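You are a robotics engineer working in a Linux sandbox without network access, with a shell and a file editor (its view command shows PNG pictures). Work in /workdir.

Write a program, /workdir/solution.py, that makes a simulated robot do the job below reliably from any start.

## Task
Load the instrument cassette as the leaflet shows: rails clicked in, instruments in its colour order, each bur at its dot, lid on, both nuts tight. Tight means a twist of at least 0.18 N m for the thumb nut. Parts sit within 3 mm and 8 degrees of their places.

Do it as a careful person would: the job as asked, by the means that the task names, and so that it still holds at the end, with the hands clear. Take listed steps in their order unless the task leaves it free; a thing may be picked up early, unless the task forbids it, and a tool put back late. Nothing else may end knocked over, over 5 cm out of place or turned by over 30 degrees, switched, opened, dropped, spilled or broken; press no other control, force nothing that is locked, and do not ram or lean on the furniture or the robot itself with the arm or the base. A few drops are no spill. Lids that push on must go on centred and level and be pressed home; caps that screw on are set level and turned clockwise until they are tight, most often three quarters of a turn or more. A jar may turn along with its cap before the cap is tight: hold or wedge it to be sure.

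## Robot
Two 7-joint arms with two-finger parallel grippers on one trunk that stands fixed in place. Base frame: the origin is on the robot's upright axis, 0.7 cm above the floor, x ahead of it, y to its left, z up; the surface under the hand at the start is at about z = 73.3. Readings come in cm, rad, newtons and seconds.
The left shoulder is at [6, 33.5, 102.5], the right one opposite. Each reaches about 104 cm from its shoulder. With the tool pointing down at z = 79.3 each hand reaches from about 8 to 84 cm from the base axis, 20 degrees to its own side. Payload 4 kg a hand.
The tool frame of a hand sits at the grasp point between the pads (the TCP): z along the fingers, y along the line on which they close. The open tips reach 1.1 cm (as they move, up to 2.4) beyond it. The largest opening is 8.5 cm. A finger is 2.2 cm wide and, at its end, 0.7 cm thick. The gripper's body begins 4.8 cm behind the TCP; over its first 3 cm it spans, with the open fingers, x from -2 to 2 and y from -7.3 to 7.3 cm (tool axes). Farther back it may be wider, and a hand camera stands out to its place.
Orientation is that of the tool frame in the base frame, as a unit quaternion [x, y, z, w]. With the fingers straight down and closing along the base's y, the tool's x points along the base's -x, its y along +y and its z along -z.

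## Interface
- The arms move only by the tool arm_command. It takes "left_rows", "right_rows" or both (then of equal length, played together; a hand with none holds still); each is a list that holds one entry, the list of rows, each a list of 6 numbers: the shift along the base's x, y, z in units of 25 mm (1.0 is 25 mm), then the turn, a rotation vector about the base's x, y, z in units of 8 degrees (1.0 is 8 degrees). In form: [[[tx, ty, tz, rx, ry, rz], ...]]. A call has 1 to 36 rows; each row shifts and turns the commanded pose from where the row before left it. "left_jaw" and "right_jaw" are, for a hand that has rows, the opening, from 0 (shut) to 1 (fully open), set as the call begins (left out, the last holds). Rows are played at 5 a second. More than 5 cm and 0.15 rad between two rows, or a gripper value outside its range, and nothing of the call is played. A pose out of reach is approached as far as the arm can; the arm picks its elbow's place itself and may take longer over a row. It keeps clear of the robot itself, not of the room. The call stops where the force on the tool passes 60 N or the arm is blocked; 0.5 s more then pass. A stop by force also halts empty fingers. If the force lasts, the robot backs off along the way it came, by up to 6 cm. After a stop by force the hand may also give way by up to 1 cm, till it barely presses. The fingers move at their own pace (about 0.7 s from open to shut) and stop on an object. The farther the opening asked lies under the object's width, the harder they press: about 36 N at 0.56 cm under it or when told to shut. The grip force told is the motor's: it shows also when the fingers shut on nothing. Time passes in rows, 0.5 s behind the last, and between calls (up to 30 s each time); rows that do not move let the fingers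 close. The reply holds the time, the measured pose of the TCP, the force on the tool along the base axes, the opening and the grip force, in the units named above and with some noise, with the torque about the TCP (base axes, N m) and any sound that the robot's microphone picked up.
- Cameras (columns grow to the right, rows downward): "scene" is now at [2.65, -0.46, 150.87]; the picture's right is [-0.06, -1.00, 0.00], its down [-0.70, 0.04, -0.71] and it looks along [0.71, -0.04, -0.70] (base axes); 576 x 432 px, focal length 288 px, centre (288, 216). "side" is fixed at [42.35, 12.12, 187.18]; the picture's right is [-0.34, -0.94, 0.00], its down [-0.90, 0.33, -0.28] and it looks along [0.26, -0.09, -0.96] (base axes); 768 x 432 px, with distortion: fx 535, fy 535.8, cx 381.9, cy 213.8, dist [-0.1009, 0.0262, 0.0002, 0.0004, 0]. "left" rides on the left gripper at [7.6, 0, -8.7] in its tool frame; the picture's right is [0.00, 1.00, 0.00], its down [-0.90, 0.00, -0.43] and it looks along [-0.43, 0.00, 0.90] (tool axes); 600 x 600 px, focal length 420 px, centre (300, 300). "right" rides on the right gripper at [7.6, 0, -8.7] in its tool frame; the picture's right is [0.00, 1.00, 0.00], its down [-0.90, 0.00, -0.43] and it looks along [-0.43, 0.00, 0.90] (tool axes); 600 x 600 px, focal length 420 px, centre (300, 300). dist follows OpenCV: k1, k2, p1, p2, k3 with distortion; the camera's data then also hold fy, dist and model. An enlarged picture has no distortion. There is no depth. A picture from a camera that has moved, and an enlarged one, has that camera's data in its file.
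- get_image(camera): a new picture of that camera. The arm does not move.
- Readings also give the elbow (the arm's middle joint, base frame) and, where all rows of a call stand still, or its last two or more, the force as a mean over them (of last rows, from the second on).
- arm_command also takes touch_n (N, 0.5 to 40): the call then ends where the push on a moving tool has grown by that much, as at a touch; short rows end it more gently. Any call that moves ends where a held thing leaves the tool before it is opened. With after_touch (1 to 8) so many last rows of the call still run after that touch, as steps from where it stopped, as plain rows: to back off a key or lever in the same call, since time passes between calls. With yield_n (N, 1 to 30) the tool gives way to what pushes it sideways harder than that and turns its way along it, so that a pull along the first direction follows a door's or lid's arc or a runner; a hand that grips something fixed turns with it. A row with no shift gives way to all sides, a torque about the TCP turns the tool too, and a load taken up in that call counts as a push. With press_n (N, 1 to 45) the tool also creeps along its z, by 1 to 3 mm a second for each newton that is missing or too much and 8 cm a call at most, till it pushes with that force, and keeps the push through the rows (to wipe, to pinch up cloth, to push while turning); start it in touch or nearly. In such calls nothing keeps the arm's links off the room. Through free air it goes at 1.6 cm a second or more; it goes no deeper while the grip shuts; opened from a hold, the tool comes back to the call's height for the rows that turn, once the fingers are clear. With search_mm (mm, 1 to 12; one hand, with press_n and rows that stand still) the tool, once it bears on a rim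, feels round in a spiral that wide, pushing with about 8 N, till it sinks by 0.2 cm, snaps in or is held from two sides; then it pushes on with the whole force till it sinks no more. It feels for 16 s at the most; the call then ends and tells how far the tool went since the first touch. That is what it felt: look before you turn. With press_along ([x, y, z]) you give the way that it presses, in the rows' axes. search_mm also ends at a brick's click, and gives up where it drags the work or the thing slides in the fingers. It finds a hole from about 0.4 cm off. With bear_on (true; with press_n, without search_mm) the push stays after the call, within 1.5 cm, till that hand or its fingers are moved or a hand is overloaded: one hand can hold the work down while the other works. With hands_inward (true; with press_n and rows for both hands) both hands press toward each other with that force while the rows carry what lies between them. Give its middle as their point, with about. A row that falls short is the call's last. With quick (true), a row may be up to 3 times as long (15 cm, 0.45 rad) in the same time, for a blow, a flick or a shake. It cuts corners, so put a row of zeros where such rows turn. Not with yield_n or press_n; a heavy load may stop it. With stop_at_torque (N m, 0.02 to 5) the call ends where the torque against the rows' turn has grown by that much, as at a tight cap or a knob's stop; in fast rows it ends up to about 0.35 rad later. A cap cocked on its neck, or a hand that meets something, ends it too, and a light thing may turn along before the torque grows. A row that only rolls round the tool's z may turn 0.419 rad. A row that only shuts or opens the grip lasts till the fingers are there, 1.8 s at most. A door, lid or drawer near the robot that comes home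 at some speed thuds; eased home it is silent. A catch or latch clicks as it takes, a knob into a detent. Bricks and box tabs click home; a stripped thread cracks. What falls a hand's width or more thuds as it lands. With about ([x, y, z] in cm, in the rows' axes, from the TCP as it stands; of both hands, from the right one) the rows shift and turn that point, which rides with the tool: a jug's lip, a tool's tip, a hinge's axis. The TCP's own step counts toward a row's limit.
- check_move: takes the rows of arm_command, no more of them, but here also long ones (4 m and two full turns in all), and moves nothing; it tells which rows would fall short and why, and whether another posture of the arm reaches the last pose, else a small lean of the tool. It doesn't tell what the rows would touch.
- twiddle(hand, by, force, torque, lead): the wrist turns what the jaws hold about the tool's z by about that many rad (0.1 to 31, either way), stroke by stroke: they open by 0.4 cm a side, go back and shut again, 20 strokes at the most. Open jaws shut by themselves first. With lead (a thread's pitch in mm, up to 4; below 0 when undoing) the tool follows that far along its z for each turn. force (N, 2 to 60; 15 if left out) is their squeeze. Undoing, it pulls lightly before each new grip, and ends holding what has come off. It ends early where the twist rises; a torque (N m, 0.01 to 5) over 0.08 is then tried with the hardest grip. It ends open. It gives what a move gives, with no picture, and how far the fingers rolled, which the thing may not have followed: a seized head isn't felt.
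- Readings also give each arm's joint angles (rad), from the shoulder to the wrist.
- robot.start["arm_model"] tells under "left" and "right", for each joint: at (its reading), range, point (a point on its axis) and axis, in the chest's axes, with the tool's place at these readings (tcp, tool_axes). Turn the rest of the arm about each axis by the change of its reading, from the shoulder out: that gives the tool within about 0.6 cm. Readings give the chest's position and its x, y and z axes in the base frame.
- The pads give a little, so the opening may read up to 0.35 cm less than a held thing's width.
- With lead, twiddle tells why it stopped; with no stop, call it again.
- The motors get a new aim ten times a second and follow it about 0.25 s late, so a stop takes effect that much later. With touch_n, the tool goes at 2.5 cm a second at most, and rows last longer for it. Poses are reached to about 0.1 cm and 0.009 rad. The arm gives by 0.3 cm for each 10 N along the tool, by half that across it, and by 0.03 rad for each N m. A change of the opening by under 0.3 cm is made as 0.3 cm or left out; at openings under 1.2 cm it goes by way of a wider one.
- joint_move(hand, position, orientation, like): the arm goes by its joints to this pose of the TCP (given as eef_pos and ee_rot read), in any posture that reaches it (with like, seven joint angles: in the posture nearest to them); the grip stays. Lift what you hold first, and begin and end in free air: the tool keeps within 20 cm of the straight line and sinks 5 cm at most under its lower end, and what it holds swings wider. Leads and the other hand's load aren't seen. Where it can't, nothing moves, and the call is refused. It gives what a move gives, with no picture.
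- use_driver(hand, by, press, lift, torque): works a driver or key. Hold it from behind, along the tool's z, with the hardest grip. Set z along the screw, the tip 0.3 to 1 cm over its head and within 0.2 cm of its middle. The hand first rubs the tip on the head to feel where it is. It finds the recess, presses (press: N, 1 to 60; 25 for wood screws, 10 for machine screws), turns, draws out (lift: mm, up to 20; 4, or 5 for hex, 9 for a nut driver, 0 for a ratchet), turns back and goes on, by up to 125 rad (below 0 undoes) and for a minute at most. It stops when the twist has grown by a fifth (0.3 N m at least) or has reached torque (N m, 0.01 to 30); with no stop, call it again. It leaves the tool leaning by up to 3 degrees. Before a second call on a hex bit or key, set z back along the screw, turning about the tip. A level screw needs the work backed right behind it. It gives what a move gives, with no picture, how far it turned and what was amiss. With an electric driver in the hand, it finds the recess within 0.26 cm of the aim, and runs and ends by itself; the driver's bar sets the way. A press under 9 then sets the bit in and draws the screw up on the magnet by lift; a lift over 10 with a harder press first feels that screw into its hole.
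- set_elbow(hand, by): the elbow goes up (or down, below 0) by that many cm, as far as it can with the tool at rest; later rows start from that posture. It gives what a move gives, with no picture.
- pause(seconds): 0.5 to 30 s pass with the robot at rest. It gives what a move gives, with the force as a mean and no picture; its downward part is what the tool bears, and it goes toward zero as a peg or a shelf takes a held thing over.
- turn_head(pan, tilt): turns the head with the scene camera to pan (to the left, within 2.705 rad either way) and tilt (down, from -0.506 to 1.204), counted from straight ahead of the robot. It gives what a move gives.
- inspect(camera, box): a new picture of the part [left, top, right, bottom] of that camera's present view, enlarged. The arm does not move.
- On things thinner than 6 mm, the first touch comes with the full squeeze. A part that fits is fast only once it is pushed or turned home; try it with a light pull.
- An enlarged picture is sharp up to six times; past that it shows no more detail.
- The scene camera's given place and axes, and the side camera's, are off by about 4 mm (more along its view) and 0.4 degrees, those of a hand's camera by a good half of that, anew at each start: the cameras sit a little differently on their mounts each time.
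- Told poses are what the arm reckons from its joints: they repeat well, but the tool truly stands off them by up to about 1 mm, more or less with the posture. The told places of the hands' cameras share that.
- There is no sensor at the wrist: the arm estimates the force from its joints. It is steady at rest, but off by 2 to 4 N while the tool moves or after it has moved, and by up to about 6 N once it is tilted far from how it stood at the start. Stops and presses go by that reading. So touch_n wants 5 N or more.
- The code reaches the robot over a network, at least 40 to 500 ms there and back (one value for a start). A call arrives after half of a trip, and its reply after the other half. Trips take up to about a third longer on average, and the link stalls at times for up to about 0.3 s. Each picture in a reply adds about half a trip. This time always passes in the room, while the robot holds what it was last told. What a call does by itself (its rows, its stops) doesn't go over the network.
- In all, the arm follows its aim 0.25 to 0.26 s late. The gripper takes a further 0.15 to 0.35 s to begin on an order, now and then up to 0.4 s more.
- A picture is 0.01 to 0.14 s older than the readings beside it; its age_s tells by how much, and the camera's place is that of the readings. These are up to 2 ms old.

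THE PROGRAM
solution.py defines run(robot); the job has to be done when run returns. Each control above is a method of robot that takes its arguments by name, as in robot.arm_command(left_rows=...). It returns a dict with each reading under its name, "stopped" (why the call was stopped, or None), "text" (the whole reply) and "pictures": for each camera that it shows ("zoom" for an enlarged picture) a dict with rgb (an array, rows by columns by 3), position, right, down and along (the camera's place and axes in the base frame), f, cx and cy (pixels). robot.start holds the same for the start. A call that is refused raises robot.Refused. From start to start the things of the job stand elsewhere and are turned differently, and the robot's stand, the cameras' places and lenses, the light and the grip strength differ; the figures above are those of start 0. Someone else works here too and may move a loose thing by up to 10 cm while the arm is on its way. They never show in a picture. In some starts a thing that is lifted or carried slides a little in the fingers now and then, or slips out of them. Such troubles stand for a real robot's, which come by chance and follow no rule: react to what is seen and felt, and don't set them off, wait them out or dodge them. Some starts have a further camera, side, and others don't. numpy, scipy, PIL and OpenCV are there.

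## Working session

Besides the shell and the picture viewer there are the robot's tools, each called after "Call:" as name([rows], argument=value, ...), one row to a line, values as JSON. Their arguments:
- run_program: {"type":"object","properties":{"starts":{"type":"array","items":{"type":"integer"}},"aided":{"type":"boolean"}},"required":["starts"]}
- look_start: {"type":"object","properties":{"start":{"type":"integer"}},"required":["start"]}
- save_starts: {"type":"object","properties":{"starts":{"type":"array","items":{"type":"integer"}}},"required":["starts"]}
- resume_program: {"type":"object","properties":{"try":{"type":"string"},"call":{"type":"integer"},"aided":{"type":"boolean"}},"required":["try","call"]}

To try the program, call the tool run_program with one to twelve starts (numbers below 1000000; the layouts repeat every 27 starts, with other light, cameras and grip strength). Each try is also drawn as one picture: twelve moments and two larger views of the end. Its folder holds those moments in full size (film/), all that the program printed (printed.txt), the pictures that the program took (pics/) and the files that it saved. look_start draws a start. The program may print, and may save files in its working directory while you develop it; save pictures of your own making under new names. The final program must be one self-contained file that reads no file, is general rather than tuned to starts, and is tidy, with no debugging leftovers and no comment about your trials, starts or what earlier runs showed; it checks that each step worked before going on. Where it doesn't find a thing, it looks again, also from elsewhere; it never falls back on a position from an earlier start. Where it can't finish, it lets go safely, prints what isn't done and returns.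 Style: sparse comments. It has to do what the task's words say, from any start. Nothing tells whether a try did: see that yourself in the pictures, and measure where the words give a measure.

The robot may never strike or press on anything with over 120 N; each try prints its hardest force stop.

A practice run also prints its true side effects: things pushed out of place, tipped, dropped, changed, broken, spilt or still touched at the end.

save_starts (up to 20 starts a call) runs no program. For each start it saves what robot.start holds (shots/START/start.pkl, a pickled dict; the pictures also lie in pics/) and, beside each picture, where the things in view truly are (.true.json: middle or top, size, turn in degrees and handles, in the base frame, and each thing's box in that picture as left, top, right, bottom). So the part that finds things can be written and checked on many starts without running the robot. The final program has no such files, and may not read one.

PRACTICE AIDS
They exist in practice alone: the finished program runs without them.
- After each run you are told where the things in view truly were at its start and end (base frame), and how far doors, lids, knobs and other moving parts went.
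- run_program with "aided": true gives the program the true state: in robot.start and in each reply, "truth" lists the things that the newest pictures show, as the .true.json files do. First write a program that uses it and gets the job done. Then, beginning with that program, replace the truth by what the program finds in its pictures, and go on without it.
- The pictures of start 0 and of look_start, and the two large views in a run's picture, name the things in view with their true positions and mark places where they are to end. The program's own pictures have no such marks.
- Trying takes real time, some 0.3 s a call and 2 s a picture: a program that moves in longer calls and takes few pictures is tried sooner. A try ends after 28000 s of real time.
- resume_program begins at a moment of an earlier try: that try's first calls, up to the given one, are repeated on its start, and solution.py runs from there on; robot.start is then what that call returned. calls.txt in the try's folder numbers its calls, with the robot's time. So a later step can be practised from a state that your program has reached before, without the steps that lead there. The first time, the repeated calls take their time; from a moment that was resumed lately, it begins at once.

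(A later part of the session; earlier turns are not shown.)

```bash
cd /workdir && cat src/c_vision.py
```

```text
# ---------------------------------------------------------------- vision

# Bounds of hue, saturation and value, once the table top has been scaled to white.
COLOURS = {
    'teal': (170, 196, .35, 1, .1, 2), 'blue': (208, 232, .3, 1, .15, 2), 'green': (95, 130, .22, 1, .15, 2),
    'purple': (255, 295, .18, 1, .2, 2), 'red': (-8, 7, .42, 1, .3, 2), 'orange': (19, 30, .57, 1, .55, 2),
    'yellow': (43, 56, .48, 1, .45, 2), 'gold': (37, 50, .55, 1, .35, 2), 'pink': (322, 352, .22, .6, .4, 2),
    'brown': (6, 19, .38, .75, .2, .9), 'wood': (24, 40, .2, .65, .25, 2), 'black': (-99, 459, 0, .4, 0, .38),
    'grey': (-99, 459, 0, .3, .4, .88), 'white': (-99, 459, 0, .16, .8, 2), 'steel': (-99, 459, 0, .3, .15, 2),
    'any': (-99, 459, 0, 1, 0, 2), 'mark': (-99, 459, 0, 1, 0, 2),
}
RANDOM = np.random.default_rng(0)


def likeness(rgb, colour):
    """How much each pixel looks like the colour, from 0 to 1."""
    low, high = np.float32(COLOURS[colour]).reshape(3, 2).T
    off = cv2.cvtColor(rgb, cv2.COLOR_RGB2HSV) - (low + high) / 2
    off[..., 0] = (off[..., 0] + 180) % 360 - 180
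    return np.clip(1 + ((high - low) / 2 - abs(off)) / np.float32([4, .08, .12]), 0, 1).min(-1) * (rgb[..., 0] > 0)


def table_colour(picture):
    pixels = picture['rgb'][::4, ::4].reshape(-1, 3).astype(float)
    return np.median(pixels[(np.ptp(pixels, axis=1) < .2 * pixels.max(1)) & (pixels.max(1) > 90)], axis=0)


class View:
    """A picture with its camera, and the shapes that may stand in the way."""

    def __init__(self, picture, white, blockers=()):
        axes = np.transpose([picture[key] for key in ('right', 'down', 'along')])
        self.pose = frame(Rotation.from_matrix(axes), picture['position'])
        self.focal, self.centre = picture['f'], np.array([picture['cx'], picture['cy']]) - .5
        self.rgb = cv2.GaussianBlur(np.float32((picture['rgb'] + 1.) / white), (0, 0), .8)
        self.rgb /= np.clip(np.percentile(self.rgb[::8, ::8].max(2), 65), .7, 1.3)
        self.blockers = list(blockers)

    @property
    def eye(self):
        return self.pose[:3, 3]

    def project(self, points):
        local = apply(inv(self.pose), points)
        return self.focal * local[..., :2] / np.maximum(local[..., 2:], .1) + self.centre

    def scale(self, point):
        """Pixels per cm at that point."""
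        return self.focal / norm(point - self.eye)

    def sample(self, pixels, image=None):
        return cv2.remap(self.rgb if image is None else image, np.float32(pixels), None, cv2.INTER_LINEAR)

    def shows(self, points, blockers=()):
        pixels = self.project(points)
        shown = ((pixels > 5) & (pixels < np.array(self.rgb.shape[1::-1]) - 6)).all(1)
        for shape, pose in [*self.blockers, *blockers]:
            shown &= ~shape.hides(pose, self.eye, points)
        return shown

    def without(self, things):
        """A copy in which the hands and these shapes are blacked out."""
        view = copy.copy(self)
        view.rgb = self.rgb.copy()
        for shape, pose in [*self.blockers, *things]:
            for _, corners in shape.pieces:
                if apply(inv(self.pose) @ pose, corners)[:, 2].min() > 3:
                    cv2.fillConvexPoly(view.rgb, cv2.convexHull(np.int32(self.project(apply(pose, corners)))), 0)
        return view

    def flatten(self, plane, reach, scale):
        """The picture laid on the plane: rows run along its x, columns along its y, from -reach on."""
        steps = np.array([[0, 1 / scale, -reach], [1 / scale, 0, -reach], [0, 0, 0], [0, 0, 1]])
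        lens = np.array([[self.focal, 0, self.centre[0], 0], [0, self.focal, self.centre[1], 0], [0, 0, 1, 0]])
        return cv2.warpPerspective(self.rgb, lens @ inv(self.pose) @ plane @ steps, (int(2 * reach * scale),) * 2,
                                   flags=cv2.WARP_INVERSE_MAP | cv2.INTER_LINEAR)

    def footprint(self, height):
        """The level frame at which the camera looks, and about how far around it the picture goes."""
        ray = self.pose[:3, :3] @ [*(np.array(self.rgb.shape[1::-1]) / 2 - self.centre) / self.focal, 1]
        depth = (height - self.eye[2]) / ray[2]
        return shift(*self.eye + depth * ray), .62 * depth * self.rgb.shape[1] / self.focal

    def outline(self, shape, pose, blockers):
        """Visible points on the shape's outline, with their outward normals and colours."""
        body = np.zeros(self.rgb.shape[:2], np.uint8)
        spacing = max(3, shape.radius * self.scale(pose[:3, 3]) / 40)
        parts = []
        for colour, corners in shape.pieces:
            if colour:
                corners = apply(pose, corners)
                pixels = self.project(corners)
                ring = cv2.convexHull(np.float32(pixels), returnPoints=False)[:, 0]
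                cv2.fillConvexPoly(body, np.int32(pixels[ring].round()), 1)
                ring = np.r_[ring, ring[0]]
                steps = np.diff(pixels[ring], axis=0)
                run = np.r_[0, np.cumsum(norm(steps, axis=1))]
                ticks = np.arange(0, run[-1], max(spacing, run[-1] / 500))
                parts.append((np.transpose([np.interp(ticks, run, c) for c in corners[ring].T]),
                              unit(steps[np.searchsorted(run, ticks, 'right') - 1])[:, ::-1] * (1, -1),
                              [colour] * len(ticks)))
        points, normals, colours = map(np.concatenate, zip(*parts))
        free = (self.sample([self.project(points) + 2.5 * normals], body)[0] == 0) | (colours == 'mark')
        keep = free & self.shows(points, blockers)
        return points[keep], normals[keep], colours[keep]

    def tint(self, point, radius):
        """The median colour around a point."""
        around = np.transpose(every(*[np.linspace(-.7, .7, 7) * radius * self.scale(point)] * 2))
        return np.median(self.sample([self.project([point]) + around]), axis=1, keepdims=True)

    def edges(self, points, normals, colours, span):
        """Along each normal: edges with the colour on their inside, and the same less if it goes on outside."""
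        lines = self.project(points)[:, None] + np.arange(-span, span + 1)[:, None] * normals[:, None]
        aside = 1.5 * normals[:, None, ::-1] * (1, -1)
        left, right = self.sample(lines + aside), self.sample(lines - aside)
        rgb = (left + right + self.sample(lines)) / 3
        across, along = norm(np.gradient(rgb, axis=1), axis=2), norm(left - right, axis=2) / 3
        strength = np.maximum(across - .7 * along - .004, 0) / (across + .02)
        strength *= across >= ndimage.maximum_filter1d(across, 3)
        like = np.zeros_like(strength)
        for colour in set(colours):
            like[colours == colour] = likeness(rgb[colours == colour], colour)
        strength *= .1 + .9 * np.maximum(np.roll(like, 2, 1), np.roll(like, 5, 1))
        return strength, strength * (1 - .6 * np.roll(like, -3, 1))


def fit(shape, pose, views, spread, axes=None, blockers=()):
    """The pose near this one whose outline lies best on the views' edges, and the share of it that does.

    spread holds the likely shifts along, and turns about, the axes of a frame (the shape's own if none).
    """
    axes = pose @ shift(*shape.middle) if axes is None else axes
    spread, best, share = np.array(spread, float), np.zeros(6), 0

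    def motion(step):
        return axes @ nudge(step * spread) @ inv(axes)

    for width in (1, .3, .08):
        moves = [motion(best + .01 * step) @ inv(motion(best)) for step in np.eye(6)]
        seen = [(view, *view.outline(shape, motion(best) @ pose, blockers)) for view in views]
        seen = [entry for entry in seen if len(entry[1]) > 5]
        if not seen:
            return pose, 0
        slopes = np.float32(np.hstack([
            [((view.project(apply(move, points)) - view.project(points)) * normals).sum(1) * 100 for move in moves]
            for view, points, normals, _ in seen]))
        sway = norm(slopes, axis=0) * width
        span = int(min(3 * sway.max(), 150)) + 10
        found, merit = map(np.vstack, zip(*(view.edges(*outline, span) for view, *outline in seen)))
        merit[:, :6] = merit[:, -6:] = 0
        starts = np.int32(np.arange(len(merit)) * merit.shape[1])

        def look_up(table, steps):
            return table.take(starts + np.clip(np.float32(steps) @ slopes + span + .5, 0, 2 * span).astype(np.int32))

        cloud = np.vstack([np.zeros(6), RANDOM.normal(size=(int(600 + 2400 * width), 6)) * width])
        for generation in range(7):
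            blur = int(max(3, .5 * np.median(sway) * .7 ** generation)) | 1
            table = ndimage.uniform_filter1d(ndimage.maximum_filter1d(merit, blur), blur)
            score = look_up(table, cloud).mean(1) - .003 * ((best + cloud) ** 2).sum(1)
            elite = cloud[np.argsort(-score)[:50]]
            a, b, c = elite[RANDOM.integers(50, size=(3, 450))]
            cloud = np.vstack([elite, a + (b - c) * RANDOM.uniform(.1, .7, (450, 1))])
        best = best + elite[0]
        slack = int(max(1.5, .04 * seen[0][0].scale(pose[:3, 3])) + .5)
        share = np.minimum(look_up(ndimage.maximum_filter1d(found, 2 * slack + 1), elite[:1]) / .3, 1).mean()
    return motion(best) @ pose, share


def find_dots(view, plane, reach):
    """Round dark dots on the plane, as points in space."""
    scale = 20
    grey = cv2.GaussianBlur(np.log(view.flatten(plane, reach, scale).mean(2) + .05), (0, 0), .09 * scale)
    gx, gy = np.gradient(grey)
    (xx, xy), yy = np.gradient(gx), np.gradient(gy, axis=1)
    mean, skew = (xx + yy) / 2, np.hypot((xx - yy) / 2, xy)
    i, j = np.nonzero((mean == ndimage.maximum_filter(mean, 9)) & (mean > .01) & (skew < .25 * mean))
    places = np.c_[i - gx[i, j] / xx[i, j], j - gy[i, j] / yy[i, j]] / scale - reach
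    return apply(plane, np.c_[places, 0 * i])


def fit_grid(view, pose, height, reach=13):
    """The pose of a thing that bears the dot grid at that height, or None.

    Of the ways in which the grid covers the dots equally well, the one nearest to the given pose is taken.
    """
    plane = pose @ shift(0, 0, height)
    dots = find_dots(view, plane, reach)
    places = apply(inv(plane), dots) @ [1, 1j, 0]
    pairs = cKDTree(dots).query_pairs(1.2 * DOT_PITCH, output_type='ndarray')
    links = places[pairs[:, 0]] - places[pairs[:, 1]]
    if len(links) < 25:
        return None
    way = np.exp(1j * np.angle((links ** 4).sum()) / 4)
    even = (abs(np.angle((links / way) ** 4)) < .5) & (abs(abs(links) / np.median(abs(links)) - 1) < .1)
    dots = dots[np.unique(pairs[even])]
    if len(dots) < 25:
        return None
    pixels = view.project(dots)
    dots = view.eye + (dots - view.eye) * DOT_PITCH / abs(links[even]).mean()
    crowd = cKDTree(dots).query_ball_point(dots, 2.5, return_length=True)
    seed = dots[np.argmax(crowd - norm(dots - plane[:3, 3], axis=1))]
    start = lattice = shift(*seed - plane[:3, 3]) @ plane @ turn('z', np.angle(way, deg=True))
    for radius, slack in ((2.5, .2), (5, .2), (9, .15), (22, .12), (22, .05)):
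        eye, local = apply(inv(lattice), [view.eye]), apply(inv(lattice), dots)
        local = eye + (local - eye) * eye[:, 2:] / (eye - local)[:, 2:]
        cells = np.round(local / DOT_PITCH)
        used = (norm(local - cells * DOT_PITCH, axis=1) < slack) & (norm(local, axis=1) < radius)

        def errors(step):
            seen = view.project(apply(start @ nudge(step), cells[used] * DOT_PITCH))
            return np.r_[(seen - pixels[used]).ravel(), step * (.1, .1, .5, .5, .5, .1)]

        lattice = start @ nudge(least_squares(errors, np.zeros(6), loss='soft_l1', f_scale=.3).x)
    if used.sum() < 25:
        return None
    quarter, i, j = every((0, 90, 180, 270), np.arange(-12.5, 13), np.arange(-12.5, 13))
    options = lattice @ shift(i * DOT_PITCH, j * DOT_PITCH, -height) @ turn('z', quarter)
    halves = np.where(quarter[:, None] % 180, DOT_COUNT[::-1], DOT_COUNT) / 2
    covered = (abs(cells[used, None, :2] - np.c_[i, j]) < halves).all(2).sum(0)
    distance, angle = apart(options, pose)
    return options[np.argmax(covered - np.minimum(2 * distance, 1.5) - .02 * distance - .005 * angle)]


def spot_patches(view, shape, height):
    """Level frames on the patches that have about the shape's colour and size, x along their length."""
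    scale, colour = 8, shape.pieces[0][0]
    size = np.ptp(np.vstack([points for c, points in shape.pieces if c == colour]), axis=0).max()
    plane, reach = view.footprint(height)
    mask = np.uint8(likeness(view.flatten(plane, reach, scale), colour) > .5)
    mask = cv2.morphologyEx(cv2.medianBlur(mask, 3), cv2.MORPH_OPEN, np.ones((3, 3)))
    spots = []
    for contour in cv2.findContours(mask, cv2.RETR_EXTERNAL, cv2.CHAIN_APPROX_SIMPLE)[0]:
        (y, x), sides, angle = cv2.minAreaRect(contour)
        length, width = max(sides) / scale, min(sides) / scale
        if .65 * size < length < size + 3 and .5 < width < 4.5:
            yaw = (90 if sides[0] > sides[1] else 0) - angle
            spots.append(plane @ shift(x / scale - reach, y / scale - reach, 0) @ turn('z', yaw))
    return spots


def spot_burs(view, shape, height):
    """Level frames on what looks most like this bur lying down, x from its shank to its head."""
    scale, colour, radius = 16, shape.pieces[0][0], shape.halves[0, 0] - .03
    plane, reach = view.footprint(height)
    spots = []
    for yaw in np.arange(0, 180, 7.5):
        turned = plane @ turn('z', yaw)
        flat = view.flatten(turned, reach, scale)
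        along, across = (np.sqrt(cv2.transform(cv2.Sobel(flat, -1, *order, scale=1 / 8) ** 2, np.ones((1, 3))))
                         for order in ((0, 1), (1, 0)))
        edge = cv2.dilate(np.maximum(across - along - .004, 0) / (across + .03), np.ones((1, 3)))
        sides, body = cv2.blur(edge, (1, scale + 1)), cv2.blur(likeness(flat, colour), (9, 15))

        def at(image, x, y):
            return np.roll(image, (-round(x * scale), -round(y * scale)), (0, 1))

        for way in (1, -1):
            score = at(body, .9 * way, 0) ** 3 * (1 - .7 * at(sides, -2.6 * way, 0))
            for side in (1, -1):
                score *= at(sides, .9 * way, radius * side) * np.sqrt(
                    at(sides, -.4 * way, .15 * side) * at(sides, -1.1 * way, .15 * side) + .01)
            for _ in range(3):
                i, j = np.unravel_index(score.argmax(), score.shape)
                spots.append((score[i, j], turned @ shift(i / scale - reach, j / scale - reach, 0)
                              @ turn('z', 90 - 90 * way)))
                score[max(i - scale, 0):i + scale, max(j - scale, 0):j + scale] = 0
    best = []
    for score, spot in sorted(spots, key=lambda entry: -entry[0]):
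        if score > .002 and len(best) < 4 and all(apart(spot, other)[0] > 1 for other in best):
            best.append(spot)
    return best
```

```bash
cd /workdir && cat src/d_arm.py src/e_parts.py
```

```text
# ---------------------------------------------------------------- the arms

UPPER_ARM, FOREARM, HAND_LENGTH = 42.08, 31.43, 30.95
NEAREST, FARTHEST = 30, 72.8
CAMERA = shift(7.6, 0, -8.7) @ turn('y', -25.5) @ turn('z', 90)
STILL = [0.] * 6


class Camera:
    def __init__(self, cell, name, arm=None):
        self.cell, self.name, self.arm = cell, name, arm
        self.white = self.whole = None
        self.correction = np.eye(4)

    def look(self, target=None, size=None):
        """A view of everything, or an enlarged one of so many cm around the target."""
        if target is None:
            picture = self.cell.call('get_image', camera=self.name)['pictures'][self.name]
        else:
            whole = copy.copy(self.whole or self.look())
            if self.arm:
                whole.pose = self.arm.tool @ CAMERA
            full = np.array(whole.rgb.shape[1::-1])
            half = full / 2 * np.clip(size * whole.scale(target) / full[0], 1 / 6, .99)
            centre = np.clip(whole.project([target])[0], half, full - half)
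            picture = self.cell.call('inspect', camera=self.name,
                                     box=np.r_[centre - half, centre + half].tolist())['pictures']['zoom']
        if self.white is None:
            self.white = table_colour(picture)
        view = View(picture, self.white, [arm.obstacles()[0] for arm in self.cell.arms])
        view.pose = view.pose @ self.correction
        if target is None:
            self.whole = view
        return view


class Arm:
    """Kinematics and motion of one arm."""

    def __init__(self, cell, name):
        self.cell, self.name = cell, name
        self.side = 1 if name == 'left' else -1
        self.signs = np.array([-1, 1, 1, 1, 1, 1, 1] if name == 'left' else [1, 1, -1, 1, -1, 1, -1])
        self.shoulder = np.array([6, 33 * self.side, 0]) + cell.readings['chest position']
        self.home = shift(*self.shoulder + (32, 15 * self.side, -2)) @ turn('z', 25 * self.side) @ DOWN
        self.aim = self.tool
        self.held = self.grip = None
        self.camera = Camera(cell, name, self)

    def reading(self, key):
        return np.array(self.cell.readings[f'{self.name}_{key}'])

    @property
    def tool(self):
        return frame(Rotation.from_quat(self.reading('ee_rot')), self.reading('eef_pos'))

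    @property
    def joints(self):
        return self.reading('joint angles') * self.signs

    @property
    def opening(self):
        return float(self.reading('gripper_width'))

    @property
    def other(self):
        return next(arm for arm in self.cell.arms if arm is not self)

    def bodies(self):
        """The shapes that move with the tool, and their poses in its frame."""
        return [(gripper(self.opening), np.eye(4))] + ([(self.held.shape, self.grip)] if self.held else [])

    def wrist(self, poses):
        return poses[..., :3, 3] - HAND_LENGTH * poses[..., :3, 2] - self.shoulder

    def forward(self, joints):
        pose = shift(*self.shoulder)
        for axis, angle, length in zip('zyzyzyz', np.degrees(joints).T, (0, UPPER_ARM, 0, FOREARM, 0, HAND_LENGTH, 0)):
            pose = pose @ turn(axis, angle) @ shift(0, 0, length)
        return pose @ turn('z', 180)

    def posture(self, poses):
        """The easiest joint angles for each pose and their strain, infinite when out of reach."""
        swivel, flip = every(np.linspace(-.9, .9, 7), (1, -1))
        wrist = self.wrist(poses)[:, None]
        reach = norm(wrist, axis=-1)
        span, along = np.clip(reach, NEAREST, FARTHEST), unit(wrist)
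        bend = np.arccos((span ** 2 - UPPER_ARM ** 2 - FOREARM ** 2) / (2 * UPPER_ARM * FOREARM))
        rise = np.arccos((span ** 2 + UPPER_ARM ** 2 - FOREARM ** 2) / (2 * span * UPPER_ARM))[..., None]
        above = unit(UP - along[..., 2:] * along)
        elbow = along * np.cos(rise) + np.sin(rise) * (
            np.cos(swivel)[:, None] * above + np.sin(swivel)[:, None] * np.cross(along, above))
        q = np.zeros(elbow.shape[:2] + (7,))
        q[..., 0], q[..., 1], q[..., 3] = np.arctan2(elbow[..., 1], elbow[..., 0]), np.arccos(elbow[..., 2]), bend

        def pair(i):
            return (turn('z', np.degrees(q[..., i])) @ turn('y', np.degrees(q[..., i + 1])))[..., :3, :3]

        upper = pair(0)
        forearm = ((along * span[..., None] - UPPER_ARM * elbow)[..., None, :] @ upper)[..., 0, :]
        q[..., 2] = np.arctan2(forearm[..., 1], forearm[..., 0])
        rest = (upper @ pair(2)).swapaxes(-1, -2) @ (poses[:, None, :3, :3] * (-1, -1, 1))
        q[..., 4] = np.arctan2(flip * rest[..., 1, 2], flip * rest[..., 0, 2])
        q[..., 5] = flip * np.arccos(np.clip(rest[..., 2, 2], -1, 1))
        q[..., 6] = np.arctan2(flip * rest[..., 2, 1], -flip * rest[..., 2, 0])
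        excess = np.maximum(0, abs(q) - (2.5, 1.9, 2.5, 2.2, 2.4, 1.75, 2.5))
        strain = swivel ** 2 + .2 * q[..., 2] ** 2 + .15 * q[..., 4] ** 2 + 25 * (excess ** 2).sum(-1)
        strain += 20 * np.maximum(0, .35 - q[..., 1]) ** 2 + .1 * np.maximum(0, reach - 70) ** 2
        best = np.arange(len(q)), strain.argmin(1)
        return q[best], np.where((abs(reach - span)[:, 0] < .01) & (strain[best] < 3), strain[best], np.inf)

    def clearance(self, poses, obstacles, bodies=None):
        gaps = np.full(len(poses), np.inf)
        for (shape, offset), obstacle in itertools.product(bodies or self.bodies(), obstacles):
            gaps = np.minimum(gaps, shape.gap(poses @ offset, *obstacle))
        return gaps

    def aloft(self, poses):
        """The poses lifted to where hand and load pass over everything on the table."""
        lowest = np.min([shape.lowest(poses @ offset) for shape, offset in self.bodies()], axis=0)
        poses = raised(poses, np.maximum(0, self.cell.travel_height - lowest))
        wrist = self.wrist(poses)
        level = np.sqrt(np.maximum(np.clip(norm(wrist, axis=1), NEAREST, FARTHEST + .4) ** 2 - wrist[:, 2] ** 2, 1))
        poses[:, :2, 3] += unit(wrist[:, :2]) * level[:, None] - wrist[:, :2]
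        return poses

    def route(self, goal):
        """A path that is nearly straight in the joints and bends toward home where it must."""
        last, home = self.posture(np.array([goal, self.home]))[0]
        t = np.linspace(0, 1, 40)[:, None]
        for detour in (0, .3, .6, 1):
            joints = (1 - t) * self.joints + t * last
            path = self.forward(joints + detour * 4 * t * (1 - t) * (home - joints))
            for end, wanted, weight in ((0, self.aim, 1 - t), (-1, goal, t)):
                error = Rotation.from_matrix(wanted[:3, :3] @ path[end, :3, :3].T).as_rotvec()
                path[:, :3, :3] = Rotation.from_rotvec(weight * error).as_matrix() @ path[:, :3, :3]
                path[:, :3, 3] += weight * (wanted[:3, 3] - path[end, :3, 3])
            path = self.aloft(path)
            gaps = self.clearance(path, self.cell.tall_things() + self.other.obstacles())
            if gaps.min() >= min(2, gaps[0], gaps[-1]) - .3:
                break
        return [*path, goal]

    def obstacles(self):
        return [(shape, self.tool @ offset) for shape, offset in self.bodies()]

    def rows(self, path, pace):
        path = np.array([self.aim, *path])
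        lengths, angles = apart(path[1:], path[:-1])
        clock = np.r_[0, np.cumsum(np.maximum(lengths / pace, angles / min(8, 2 + 4 * pace)) + 1e-6)]
        ticks = np.linspace(0, clock[-1], int(clock[-1]) + 2)
        turns = Slerp(clock, Rotation.from_matrix(path[:, :3, :3]))(ticks)
        places = np.transpose([np.interp(ticks, clock, path[:, i, 3]) for i in range(3)])
        return np.c_[np.diff(places, axis=0) / 2.5, (turns[1:] * turns[:-1].inv()).as_rotvec(degrees=True) / 8].tolist()

    def command(self, rows, **options):
        """Plays the rows; tells why they were cut short, if so."""
        for first in range(0, len(rows), 36):
            reply = self.cell.call('arm_command', **{f'{self.name}_rows': [rows[first:first + 36]]}, **options)
            if reply['stopped'] or 'out of reach' in reply['text']:
                return reply['stopped'] or 'out of reach'
        return None

    def move(self, *path, pace=1.5, **options):
        stopped = self.command(self.rows(path, pace) + [STILL] * int(min(3, 1 + pace)), **options)
        distance, angle = apart(self.tool, path[-1])
        self.aim = self.tool if stopped or distance > 1 or angle > 3 else path[-1]
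        if stopped and 'as much as was asked' not in stopped:
            raise Setback(stopped)
        return bool(stopped)

    def travel(self, goal, opening=None):
        path = self.route(goal)
        if goal is not self.home and self.clearance(np.array(path[10:]), self.other.obstacles()).min() < 2:
            self.other.travel(self.other.home)
            path = self.route(goal)
        self.move(*path, pace=3 if self.held else 4.5, **self.jaw(opening))

    def jaw(self, opening):
        return {} if opening is None else {f'{self.name}_jaw': float(np.clip(opening / FULL_OPENING, 0, 1))}

    def set_opening(self, opening):
        self.command([STILL] * (3 + int(abs(opening - self.opening) / 2.5)), **self.jaw(opening))

    def rise(self):
        self.move(raised(self.aim, 1), self.aloft(raised(self.aim, 2)[None])[0])


# ---------------------------------------------------------------- how each part is held and seated

GRASP = np.dtype([('pose', float, (4, 4)), ('width', float), ('opening', float), ('give', float), ('cost', float)])
ALL_ROUND = np.arange(0, 360, 15)


def grasps(pinches, width, opening, give, cost):
    """Grasps in a part's frame. A pinch lies between the fingertips; give is how much higher it may be taken."""
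    table = np.zeros(len(pinches), GRASP)
    table['pose'] = pinches @ shift(0, 0, -fingertip(width))
    table['width'], table['opening'], table['give'], table['cost'] = width, opening, give, cost
    return table


def from_above(width, opening, floor, give, places=(0,), yaws=(0, 180), leans=(0, 10, 20, 30, 40), cost=0):
    """Grasps of an upright part that reach down to that height on it."""
    x, yaw, lean = every(places, yaws, np.union1d(leans, np.negative(leans)))
    height = floor + 1.1 * abs(np.sin(np.radians(lean)))
    return grasps(shift(x, 0, height) @ turn('z', yaw) @ turn('y', lean) @ DOWN, width, opening, give,
                  cost + abs(x) / 3 + (lean / 25) ** 2)


def from_aside(radius, height, opening, give, slants=(0, 20, 28, 36, 44), cost=0):
    """Grasps of a round part lying down. Slanted ones take it with the pads' lower corners."""
    roll, way, slant = every(ALL_ROUND, (1, -1), np.union1d(slants, np.negative(slants)))
    slide = .62 * way * np.sign(slant) * (radius < 1)
    depth = (radius - (1.1 - abs(slide)) * abs(np.sin(np.radians(slant)))) / np.cos(np.radians(slant))
    pinches = shift(0, 0, height) @ turn('z', roll) @ turn('y', way * (90 - slant)) @ DOWN @ shift(slide, 0, depth)
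    return grasps(pinches, 2 * radius, opening, give, cost + (slant / 50) ** 2)


class Thing:
    def __init__(self, name, shape, pose=None):
        self.name, self.shape, self.pose = name, shape, pose

    @property
    def centre(self):
        return apply(self.pose, [self.shape.middle])[0]


class Part(Thing):
    """Something to be loaded. Its seat is its final pose in the cassette's frame."""

    long_axis = 0                                 # which of its own axes that is
    lies = np.eye(4)[None]                        # the ways in which it may be found lying
    rests = np.eye(4)[None]                       # the ways in which it may be put down, best first
    symmetries = np.eye(4)[None]
    spread = (.3, .3, .6, 12, 4, 2)               # how far a first guess of its pose may be off
    entry = .4                                    # how far over its seat it is still free
    let_go = 0                                    # how far over its seat the fingers may have to leave it

    def __init__(self, name, shape, seat=None):
        super().__init__(name, shape)
        self.seat, self.seated = seat, False

    def tidy(self, pose):
        """Of the poses that look the same, the one that the grasps are written for."""
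        return pose


class Rail(Part):
    lies = turn('x', np.arange(-135, 181, 45))
    rests = turn('x', [0, 90, -90])
    symmetries = turn('z', [0, 180])

    def __init__(self, name, y):
        super().__init__(name, RAIL, shift(-1.69, y, FLOOR))
        x, side, yaw = every((0, -NOTCH_PITCH, NOTCH_PITCH), (1, -1), (1, -1))
        in_notches = (shift(x, -.6 * side, 1.8) @ turn('x', 45 * side) @ turn('z', 90 * yaw) @ DOWN
                      @ shift(-.2 * side * yaw, 0, .7))
        flat = from_above(1.8, 2.8, -.45, .4, places=(0, -3, 3), cost=1)
        self.grasps = np.concatenate([from_above(1.2, 2.2, .45, .3, places=(0, -1.1, 1.1, -3.4, 3.4)),
                                      grasps(in_notches, 3.45, 3.78, .15, 1 + abs(x) / 2), flat, flat])
        rolls = np.repeat(shift(0, 0, .9) @ self.rests[1:], len(flat), axis=0)
        self.grasps['pose'][-len(rolls):] = rolls @ self.grasps['pose'][-len(rolls):]


class Block(Part):
    lies = turn('z', [0, 180] * 4) @ turn('x', np.repeat([0, 90, 180, 270], 2))

    def __init__(self):
        super().__init__('bur block', BLOCK, shift(5.8, -.4, FLOOR) @ turn('z', 90))
        self.grasps = from_above(2.2, 3.2, .45, .3, places=(0, -2, 2, -4, 4))


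class Instrument(Part):
    spread = (.3, .3, .6, 0, 3, 2)
    entry = 1.2

    def __init__(self, colour):
        super().__init__(f'{colour} instrument', instrument(colour))
        self.colour = colour
        self.grasps = from_above(1, 2, -.4, .15, places=(0, -1.5, 1.5))

    def tidy(self, pose):
        along = pose[:3, 0] * (1 if pose[1, 0] > 0 else -1)
        return shift(*pose[:3, 3]) @ turn('z', heading(along)) @ turn('y', -np.degrees(np.arcsin(along[2])))


class Round(Part):
    long_axis = 2
    symmetries = turn('z', ALL_ROUND)

    def tidy(self, pose):
        tilt = np.degrees(np.arccos(np.clip(pose[2, 2], -1, 1)))
        return shift(*pose[:3, 3]) @ turn('z', heading(pose[:3, 2])) @ turn('y', tilt)


class Bur(Round):
    lies = rests = turn('y', [90])
    spread = (.15, .15, .7, 0, 8, 5)
    entry, let_go = 1.3, .4

    def __init__(self, colour):
        super().__init__(f'{colour} bur', BURS[colour])
        self.colour = colour
        head, radius = self.shape.pieces[0][1], self.shape.halves[0, 0]
        widest = head[head[:, 0] > radius - .065, 2].mean()
        roll, way = every(ALL_ROUND, (90, -90))
        self.grasps = np.concatenate([
            from_above(2 * radius, 2 * radius + 1, 2, .3, yaws=ALL_ROUND),
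            from_aside(radius, widest, 2 * radius + 1, .3),
            from_aside(radius, widest, 2 * radius + .4, .3, cost=1),
            grasps(shift(0, 0, 1.77) @ turn('z', roll) @ turn('x', way) @ shift(0, 0, .45), 3.5, 4.5, .4, 3)])


class Lid(Part):
    entry = STUD_TOP - RIM

    def __init__(self):
        super().__init__('lid', LID, shift(0, 0, RIM))
        self.grasps = np.concatenate([from_above(1.4, 3, LID_TOP + .2, 0),
                                      from_above(5, 6.4, LID_TOP + .2, 0, yaws=(90, 270), cost=.5)])


class Nut(Round):
    lies = turn('y', [0, 77, -77, 180])
    rests = turn('y', [0, 90])
    spread = (.4, .4, 1, 3, 3, 5)
    entry = 1.7

    def __init__(self, name, y):
        super().__init__(name, NUT, shift(0, y, RIM + .3))
        self.grasps = np.concatenate([from_above(2.5, 3.6, 3.25, 0, yaws=ALL_ROUND, leans=(0,)),
                                      from_aside(1.25, 3.4, 3.6, .8, cost=1)])
```

```bash
cd /workdir && cat src/f_cell.py src/g_plan.py src/h_job.py
```

```text
# ---------------------------------------------------------------- the workplace: finding things

ROUGH_TABLE = 73.3
INSTRUMENT_COLOURS = ('red', 'orange', 'yellow', 'green', 'purple')


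class Cell:
    """What is known of the table and the things on it, and how it is found out."""

    def __init__(self, robot):
        self.robot, self.readings = robot, dict(robot.start)
        self.arms = [Arm(self, 'left'), Arm(self, 'right')]
        self.head = Camera(self, 'scene')
        self.table = ROUGH_TABLE
        self.cassette, self.leaflet = Thing('cassette', CASSETTE), Thing('leaflet', LEAFLET)
        self.boards = [Thing('plain board', PLAIN_BOARD), Thing('tool board', TOOL_BOARD)]
        self.rails = [Rail('right rail', -4), Rail('left rail', 4)]
        self.block, self.lid = Block(), Lid()
        self.instruments = [Instrument(colour) for colour in INSTRUMENT_COLOURS]
        self.burs = [Bur(colour) for colour in BURS]
        self.nuts = [Nut('left nut', STUD_Y), Nut('right nut', -STUD_Y)]

    @property
    def parts(self):
        return [*self.rails, self.block, *self.instruments, *self.burs, self.lid, *self.nuts]

    @property
    def travel_height(self):
        return self.table + 8

    def call(self, control, **arguments):
        reply = getattr(self.robot, control)(**arguments)
        self.readings.update(reply)
        return reply

    def obstacles(self, *but):
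        but += tuple(arm.held for arm in self.arms)
        return [(thing.shape, thing.pose) for thing in [self.cassette, self.leaflet, *self.boards, *self.parts]
                if thing.pose is not None and thing not in but]

    def tall_things(self):
        return [] if self.leaflet.pose is None else [(LEAFLET, self.leaflet.pose)]

    def nearest_arm(self, point):
        return min(self.arms, key=lambda arm: norm(point - arm.shoulder))

    def best_stance(self, arm, poses, costs, points, obstacles):
        """The cheapest of the tool poses that the arm can take freely and that shows it the points."""
        joints, strain = arm.posture(poses)
        costs = costs + strain + .4 * abs(joints - arm.joints).max(1)
        hand = gripper(arm.opening)
        costs[hand.lowest(poses) < self.travel_height - 1] = np.inf
        best, least = None, np.inf
        for i in np.argsort(costs)[:400]:
            if costs[i] >= least:
                break
            camera = poses[i] @ CAMERA
            local = apply(inv(camera), points)
            hidden = (abs(local[:, :2]) > .68 * local[:, 2:]).any(1)
            for shape, pose in [(hand, poses[i]), *obstacles]:
                hidden |= shape.hides(pose, camera[:3, 3], points)
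            if costs[i] + 6 * hidden.mean() < least and arm.clearance(poses[i:i + 1], obstacles)[0] > 3:
                best, least = poses[i], costs[i] + 6 * hidden.mean()
        if best is None:
            raise Setback('there is no place to look from')
        return best

    @staticmethod
    def stances(target, distances, elevations):
        """Tool poses whose cameras have the target in the part of the picture that the fingers leave free."""
        distance, elevation, azimuth, roll = every(distances, elevations, ALL_ROUND, ALL_ROUND[::2])
        cameras = (shift(*target) @ turn('z', azimuth) @ turn('y', 90 - elevation) @ DOWN @ shift(0, 0, -distance)
                   @ turn('z', roll) @ turn('x', -12))
        return cameras @ inv(CAMERA), abs(distance / distances[0] - 1) * 3 + abs(elevation - elevations[0]) / 20

    def go_over(self, arm, target, distance, points=None):
        poses, costs = self.stances(target, (distance, 1.2 * distance), (90, 80, 70, 60, 50))
        points = [target] if points is None else points
        arm.travel(self.best_stance(arm, poses, costs, points, self.tall_things()), FULL_OPENING)

    def survey(self):
        for arm in self.arms:
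            arm.travel(arm.home)
        overview = self.find_boards()
        between = np.mean([board.centre for board in self.boards], axis=0)
        for arm, board in zip(self.arms, self.boards):
            self.find_cassette(arm, between if self.cassette.pose is None else self.cassette.centre)
            self.calibrate(arm)
            if self.leaflet.pose is None:
                self.find_leaflet(overview)
            self.survey_board(arm, board)

    def find_boards(self):
        pan, tilt = self.readings['head pan, tilt']
        for aside in (0, .35, -.35):
            if aside:
                self.call('turn_head', pan=pan + aside, tilt=tilt)
            plane = self.head.look().footprint(self.table + 1)[0]
            view = self.head.look(plane[:3, 3] + (5, 0, 0), 140)
            scale, reach = 5, 70
            wood = np.uint8(likeness(view.flatten(plane, reach, scale), 'wood') > .5)
            wood = cv2.morphologyEx(cv2.medianBlur(wood, 5), cv2.MORPH_CLOSE, np.ones((3 * scale,) * 2))
            squares = [plane @ shift(x / scale - reach, y / scale - reach, -1) @ turn('z', (45 - angle) % 90 - 45)
                       for (y, x), sides, angle in map(cv2.minAreaRect, cv2.findContours(
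                           wood, cv2.RETR_EXTERNAL, cv2.CHAIN_APPROX_SIMPLE)[0])
                       if 20 * scale < min(sides) and max(sides) < 33 * scale]
            if len(squares) >= 2:
                squares = sorted(squares, key=lambda pose: apart(pose, plane)[0])[:2]
                for board, pose in zip(self.boards, sorted(squares, key=lambda pose: -pose[1, 3])):
                    board.pose = pose
                return view
        raise Setback('the boards with the parts are not in sight')

    def find_cassette(self, arm, near):
        for x, y in ((0, 0), (-10, 0), (0, -10), (0, 10), (8, 0)):
            place = shift(near[0] + x, near[1] + y, self.table)
            self.go_over(arm, place[:3, 3], 30, apply(place, box(11, 11, 0)))
            pose = fit_grid(arm.camera.look(), place, FLOOR, reach=20)
            if pose is not None and abs(pose[2, 3] - self.table) < 3.2:
                self.cassette.pose = pose
                return
        raise Setback('the cassette is not in sight')

    def calibrate(self, arm):
        """Corrects the camera's mount, so that it shows the fingers where they are and the cassette level."""
        tool, camera = arm.tool, arm.camera
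        views = [camera.look(apply(tool, [(0, 4.5 * side, .2)])[0], 5.5) for side in (1, -1)]
        for view in views:
            view.blockers = []
        seen, share = fit(pads(arm.opening), tool, views, (.25, .25, .3, 0, 0, 0))
        if share < .6:
            raise Setback(f'the {arm.name} camera does not show its fingers')
        tip = apply(tool, [UP])[0]
        level = frame(Rotation.from_rotvec(np.cross(self.cassette.pose[:3, 2], UP)), tip) @ shift(*-tip)
        change = level @ tool @ inv(seen)
        camera.correction = camera.correction @ inv(views[0].pose) @ change @ views[0].pose
        self.cassette.pose = levelled(change @ self.cassette.pose)
        self.table = self.cassette.pose[2, 3]

    def find_leaflet(self, view):
        foot = shift(*self.cassette.pose[:3, 3] + (24, 0, .3))
        fits = [fit(LEAFLET, foot @ shift(0, y, 0) @ turn('y', 30), [view], (4, 5, .1, 0, 1.5, 6), foot)
                for y in (-5, 0, 5, 10)]
        self.leaflet.pose = max(fits, key=lambda result: result[1])[0]

    def survey_board(self, arm, board):
        board.pose[2, 3] = self.table
        self.go_over(arm, board.centre, 38, apply(board.pose, box(16, 16, 0)))
        view = arm.camera.look()
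        board.pose = max((fit(board.shape, board.pose, [view], (1, 1, .05, 0, 0, 2)) for _ in range(2)),
                         key=lambda result: result[1])[0]
        for part in self.parts:
            if part.pose is None and part not in self.burs:
                pose = self.guess(part, view, board.centre)
                if pose is not None and apart(pose, board.pose)[0] < 30:
                    part.pose = pose
        if board.shape is TOOL_BOARD:
            for place in apply(board.pose, [(10, 8, 1), (10, -8, 1)]):
                view = arm.camera.look(place, 24)
                for part in self.burs:
                    if part.pose is None:
                        part.pose = self.guess(part, view, place)

    def starts(self, part, view):
        """Rough poses at which the view may show the part, with how far off each may be."""
        shape, others = part.shape, [other for other in self.parts if other is not part and other.pose is not None]
        if isinstance(part, Bur):
            clutter = [(other.shape, other.pose) for other in others if other not in self.burs] + self.tall_things()
            if part.colour in ('grey', 'white') and norm(view.footprint(self.table)[0][:3, 3] - self.cassette.centre) > 10:
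                clutter.append((CASSETTE, self.cassette.pose))
            spots = spot_burs(view.without(clutter), shape, self.table + 1.1)
            for hole in self.boards[1].pose @ RACK_HOLES:
                if self.has_colour(part, hole, view):
                    yield hole, hole, (.2, .2, .1, 1, 1, 0)
        else:
            spots = spot_patches(view, shape, self.table + shape.centres[0, 2] + 1)
            spots = [spot for spot in spots if all(other.shape is not shape or norm(other.centre[:2] - spot[:2, 3]) > 2
                                                   for other in others)]
        for spot in spots:
            for lying in part.lies:
                yield spot @ lying @ shift(*-(shape.centres[0] if shape is NUT else shape.middle)), spot, part.spread

    @staticmethod
    def has_colour(part, pose, view):
        head = apply(pose, part.shape.centres[:1])
        if not view.shows(head)[0]:
            return False
        tint = view.tint(head[0], .4)
        shade = 'black' if tint.max() < .45 else 'grey' if tint.max() < .93 else 'white'
        return likeness(tint, part.colour).item() > .4 and part.colour not in {'black', 'grey', 'white'} - {shade}

    def guess(self, part, view, near, second=None):
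        """The part's pose from a view, or two, or None."""
        if part is self.lid:
            for spot in spot_patches(view, LID, self.table + 5):
                start = raised(spot, -4.6) @ turn('z', -90 if spot[1, 0] > 0 else 90)
                pose = fit_grid(view, start, LID_TOP)
                if pose is not None and apart(pose, start)[0] < 2:
                    return pose
            return None
        best, most = None, -np.inf
        views = [view] if second is None else [view, second]
        for start, axes, spread in self.starts(part, view):
            blockers = [(TOOL_BOARD, self.boards[1].pose)] * (start is axes)
            pose, share = fit(part.shape, start, views, spread, axes, blockers)
            merit = share - .003 * norm(axes[:3, 3] - near)
            if share > .6 and merit > most and (part not in self.burs or self.has_colour(part, pose, view)):
                best, most = part.tidy(pose), merit
        return best

    def examine(self, part):
        """Measures the part, about where it is believed to be, from two places of a camera."""
        arm, size = self.nearest_arm(part.centre), 2 * part.shape.radius + 4
        corners = apply(part.pose, part.shape.points[::5])
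        self.go_over(arm, part.centre, max(22, 1.1 * size), corners)
        view = arm.camera.look(part.centre, size)
        pose = self.guess(part, view, part.centre)
        if pose is None:
            part.pose = self.guess(part, arm.camera.look(part.centre, size + 20), part.centre)
            return False
        part.pose = pose
        if part is not self.lid:
            angle, length = every(ALL_ROUND, (11, 8))
            steps = turn('z', heading(pose[:3, part.long_axis]) + angle)[:, :3, 0] * length[:, None]
            costs = abs(np.cos(np.radians(angle))) * 1.5 - length / 5
            arm.travel(self.best_stance(arm, shift(*steps.T) @ arm.aim, costs, apply(raised(pose, .3), part.shape.points[::5]),
                                        self.obstacles(part)))
            part.pose = self.guess(part, view, part.centre, arm.camera.look(part.centre, size))
        return part.pose is not None

    def locate(self, part):
        near = self.cassette.centre if part.pose is None else part.centre
        for _ in range(3):
            if part.pose is not None and self.examine(part):
                return
        middle = np.mean([board.centre for board in self.boards], axis=0)
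        places = middle + np.transpose(every((-22, -4, 14), np.arange(-50, 51, 20), 0))
        for place in sorted(places, key=lambda place: norm(place - near)):
            arm = self.nearest_arm(place)
            self.go_over(arm, place, 32, place + box(10, 10, 0))
            part.pose = self.guess(part, arm.camera.look(place, 26 + 2 * part.shape.radius), place)
            if part.pose is not None and self.examine(part):
                return
        raise Setback(f'the {part.name} is not in sight')


# ---------------------------------------------------------------- choosing grasps

MARGIN, HOVER, RELEASE = .12, 2.5, .4


@dataclass
class Plan:
    cost: float
    arm: Arm
    grasp: np.void
    tool: np.ndarray                              # where the hand takes the part
    goal: np.ndarray                              # where the part goes


class Planner:
    def __init__(self, cell, part):
        self.cell, self.part = cell, part
        self.obstacles = cell.obstacles(part)

    def clear(self, tools, opening):
        hand = gripper(opening)
        free = hand.lowest(tools) > self.cell.table - .01
        for obstacle in self.obstacles:
            free[free] = hand.gap(raised(tools[free], MARGIN), *obstacle) > MARGIN - .01
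        return free

    @staticmethod
    def effort(arm, tools):
        lean = np.degrees(np.arccos(np.clip(-tools[:, 2, 2], -1, 1)))
        effort = np.where(lean < 72, (lean / 55) ** 4, np.inf)
        possible = (lean < 72) & (norm(arm.wrist(tools), axis=1) < FARTHEST)
        effort[~possible] = np.inf
        effort[possible] += arm.posture(tools[possible])[1]
        return effort

    def picks(self, arm, pose):
        """The grasps by which the arm can take the part at that pose, each as deep as it goes."""
        table = self.part.grasps.copy()
        tools = pose @ table['pose']
        table['cost'] += self.effort(arm, tools) + 8 * tools[:, 2, 1] ** 2
        pending, done = np.isfinite(table['cost']) & (abs(tools[:, 2, 1]) < .6), np.zeros(len(table), bool)
        for share in (0, .25, .5, .75, 1):
            for opening in np.unique(table['opening'][pending]):
                tried = np.flatnonzero(pending & (table['opening'] == opening))
                higher = raised(tools[tried], share * table['give'][tried])
                free = self.clear(higher, opening)
                table['pose'][tried[free]] = inv(pose) @ higher[free]
                table['cost'][tried[free]] += 2 * share ** 2
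                pending[tried[free]], done[tried[free]] = False, True
        return table[done]

    def carry(self, arm, pose, picks, goals, coaxial=False):
        """The best way of taking the part by one of the picks and letting go of it at one of the goals."""
        if coaxial:
            picks = picks[picks['pose'][:, 2, 2] < -.999]
        pick, goal = every(np.arange(len(picks)), np.arange(len(goals)))
        tools = goals[goal] @ picks['pose'][pick]
        costs = picks['cost'][pick] + self.effort(arm, tools)
        order = np.argsort(costs)[:np.isfinite(costs).sum()]
        for first in range(0, len(order), 40):
            batch = order[first:first + 40]
            widths, free = picks['width'][pick[batch]], np.zeros(len(batch), bool)
            for width in np.unique(widths):
                free[widths == width] = self.clear(tools[batch[widths == width]], width + RELEASE)
            if free.any():
                i = batch[free][0]
                return Plan(costs[i], arm, picks[pick[i]], pose @ picks['pose'][pick[i]], goals[goal[i]])
        return None

    def direct(self, pose):
        """The best plan that takes the part from that pose to its seat."""
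        part = self.part
        goals = raised(self.cell.cassette.pose @ part.seat, part.let_go) @ part.symmetries
        plans = [self.carry(arm, pose, self.picks(arm, pose), goals, isinstance(part, Nut)) for arm in self.cell.arms]
        return min(filter(None, plans), key=lambda plan: plan.cost, default=None)

    def free_places(self):
        """Bare places of the table in front of the work, nearest first."""
        cell, radius = self.cell, self.part.shape.radius
        front = min(board.centre[0] for board in cell.boards) - 16 - radius
        x, y = every((front, front - 3), cell.cassette.centre[1] + np.arange(-30, 31, 10))
        places = shift(x, y, cell.table)
        room = Shape((None, box(radius + 1, radius + 1, (0, 3))))
        for obstacle in self.obstacles:
            places = places[room.gap(places, *obstacle) > 0]
        places = places[np.unique(places[:, 1, 3], return_index=True)[1]]
        return sorted(places, key=lambda place: apart(place, self.part.pose)[0] + apart(place, cell.cassette.pose)[0])

    def staged(self, pose):
        """The best plan that puts the part down where it can then be taken to its seat."""
        part, best = self.part, None
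        picks = [(arm, self.picks(arm, pose)) for arm in self.cell.arms]
        for place in self.free_places():
            for (rank, rest), yaw in itertools.product(enumerate(part.rests), ALL_ROUND[::3]):
                resting = turn('z', yaw) @ rest @ shift(*-part.shape.middle)
                resting = place @ raised(resting, -part.shape.lowest(resting))
                goals = resting @ (part.symmetries if isinstance(part, Round) else np.eye(4)[None])
                plans = [self.carry(arm, pose, table, raised(goals, .05)) for arm, table in picks]
                plan = min(filter(None, plans), key=lambda plan: plan.cost, default=None)
                if plan and (not best or plan.cost + rank < best.cost):
                    onward = self.direct(resting)
                    plan.cost += rank + (onward.cost if onward else 50)
                    best = plan if not best or plan.cost < best.cost else best
            if best and best.cost < 50:
                break
        return best


# ---------------------------------------------------------------- the job

class Job:
    def __init__(self, robot):
        self.cell = Cell(robot)

    def take(self, part, plan):
        cell, arm, grasp = self.cell, plan.arm, plan.grasp
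        arm.travel(raised(plan.tool, HOVER), max(grasp['opening'], 3.5))
        view = arm.camera.look(part.centre, 2 * part.shape.radius + 3)
        if part is cell.lid:
            pose = fit_grid(view, part.pose, LID_TOP)
            share = pose is not None
        else:
            pose, share = fit(part.shape, part.pose, [view], (.2, .2, .03, 0, 0, 1.5), shift(*part.centre),
                              cell.obstacles(part, *cell.burs) if isinstance(part, Round) and part.pose[2, 2] > .9 else ())
        if share < .55:
            raise Setback(f'the {part.name} is no longer where it was')
        part.pose = pose
        tool = pose @ grasp['pose']
        arm.move(raised(tool, 1.8), pace=.25, **arm.jaw(grasp['opening']))
        arm.move(tool, pace=.25, touch_n=8)
        if arm.tool[2, 3] - tool[2, 3] > .3:
            raise Setback(f'the fingers met something on the way to the {part.name}')
        arm.set_opening(0)
        if abs(arm.opening - grasp['width'] + .1) > .35:
            raise Setback(f'the fingers did not close on the {part.name}')
        arm.held, arm.grip = part, inv(arm.tool) @ pose
        arm.move(raised(tool, 1.5), pace=.4)
        arm.rise()
```

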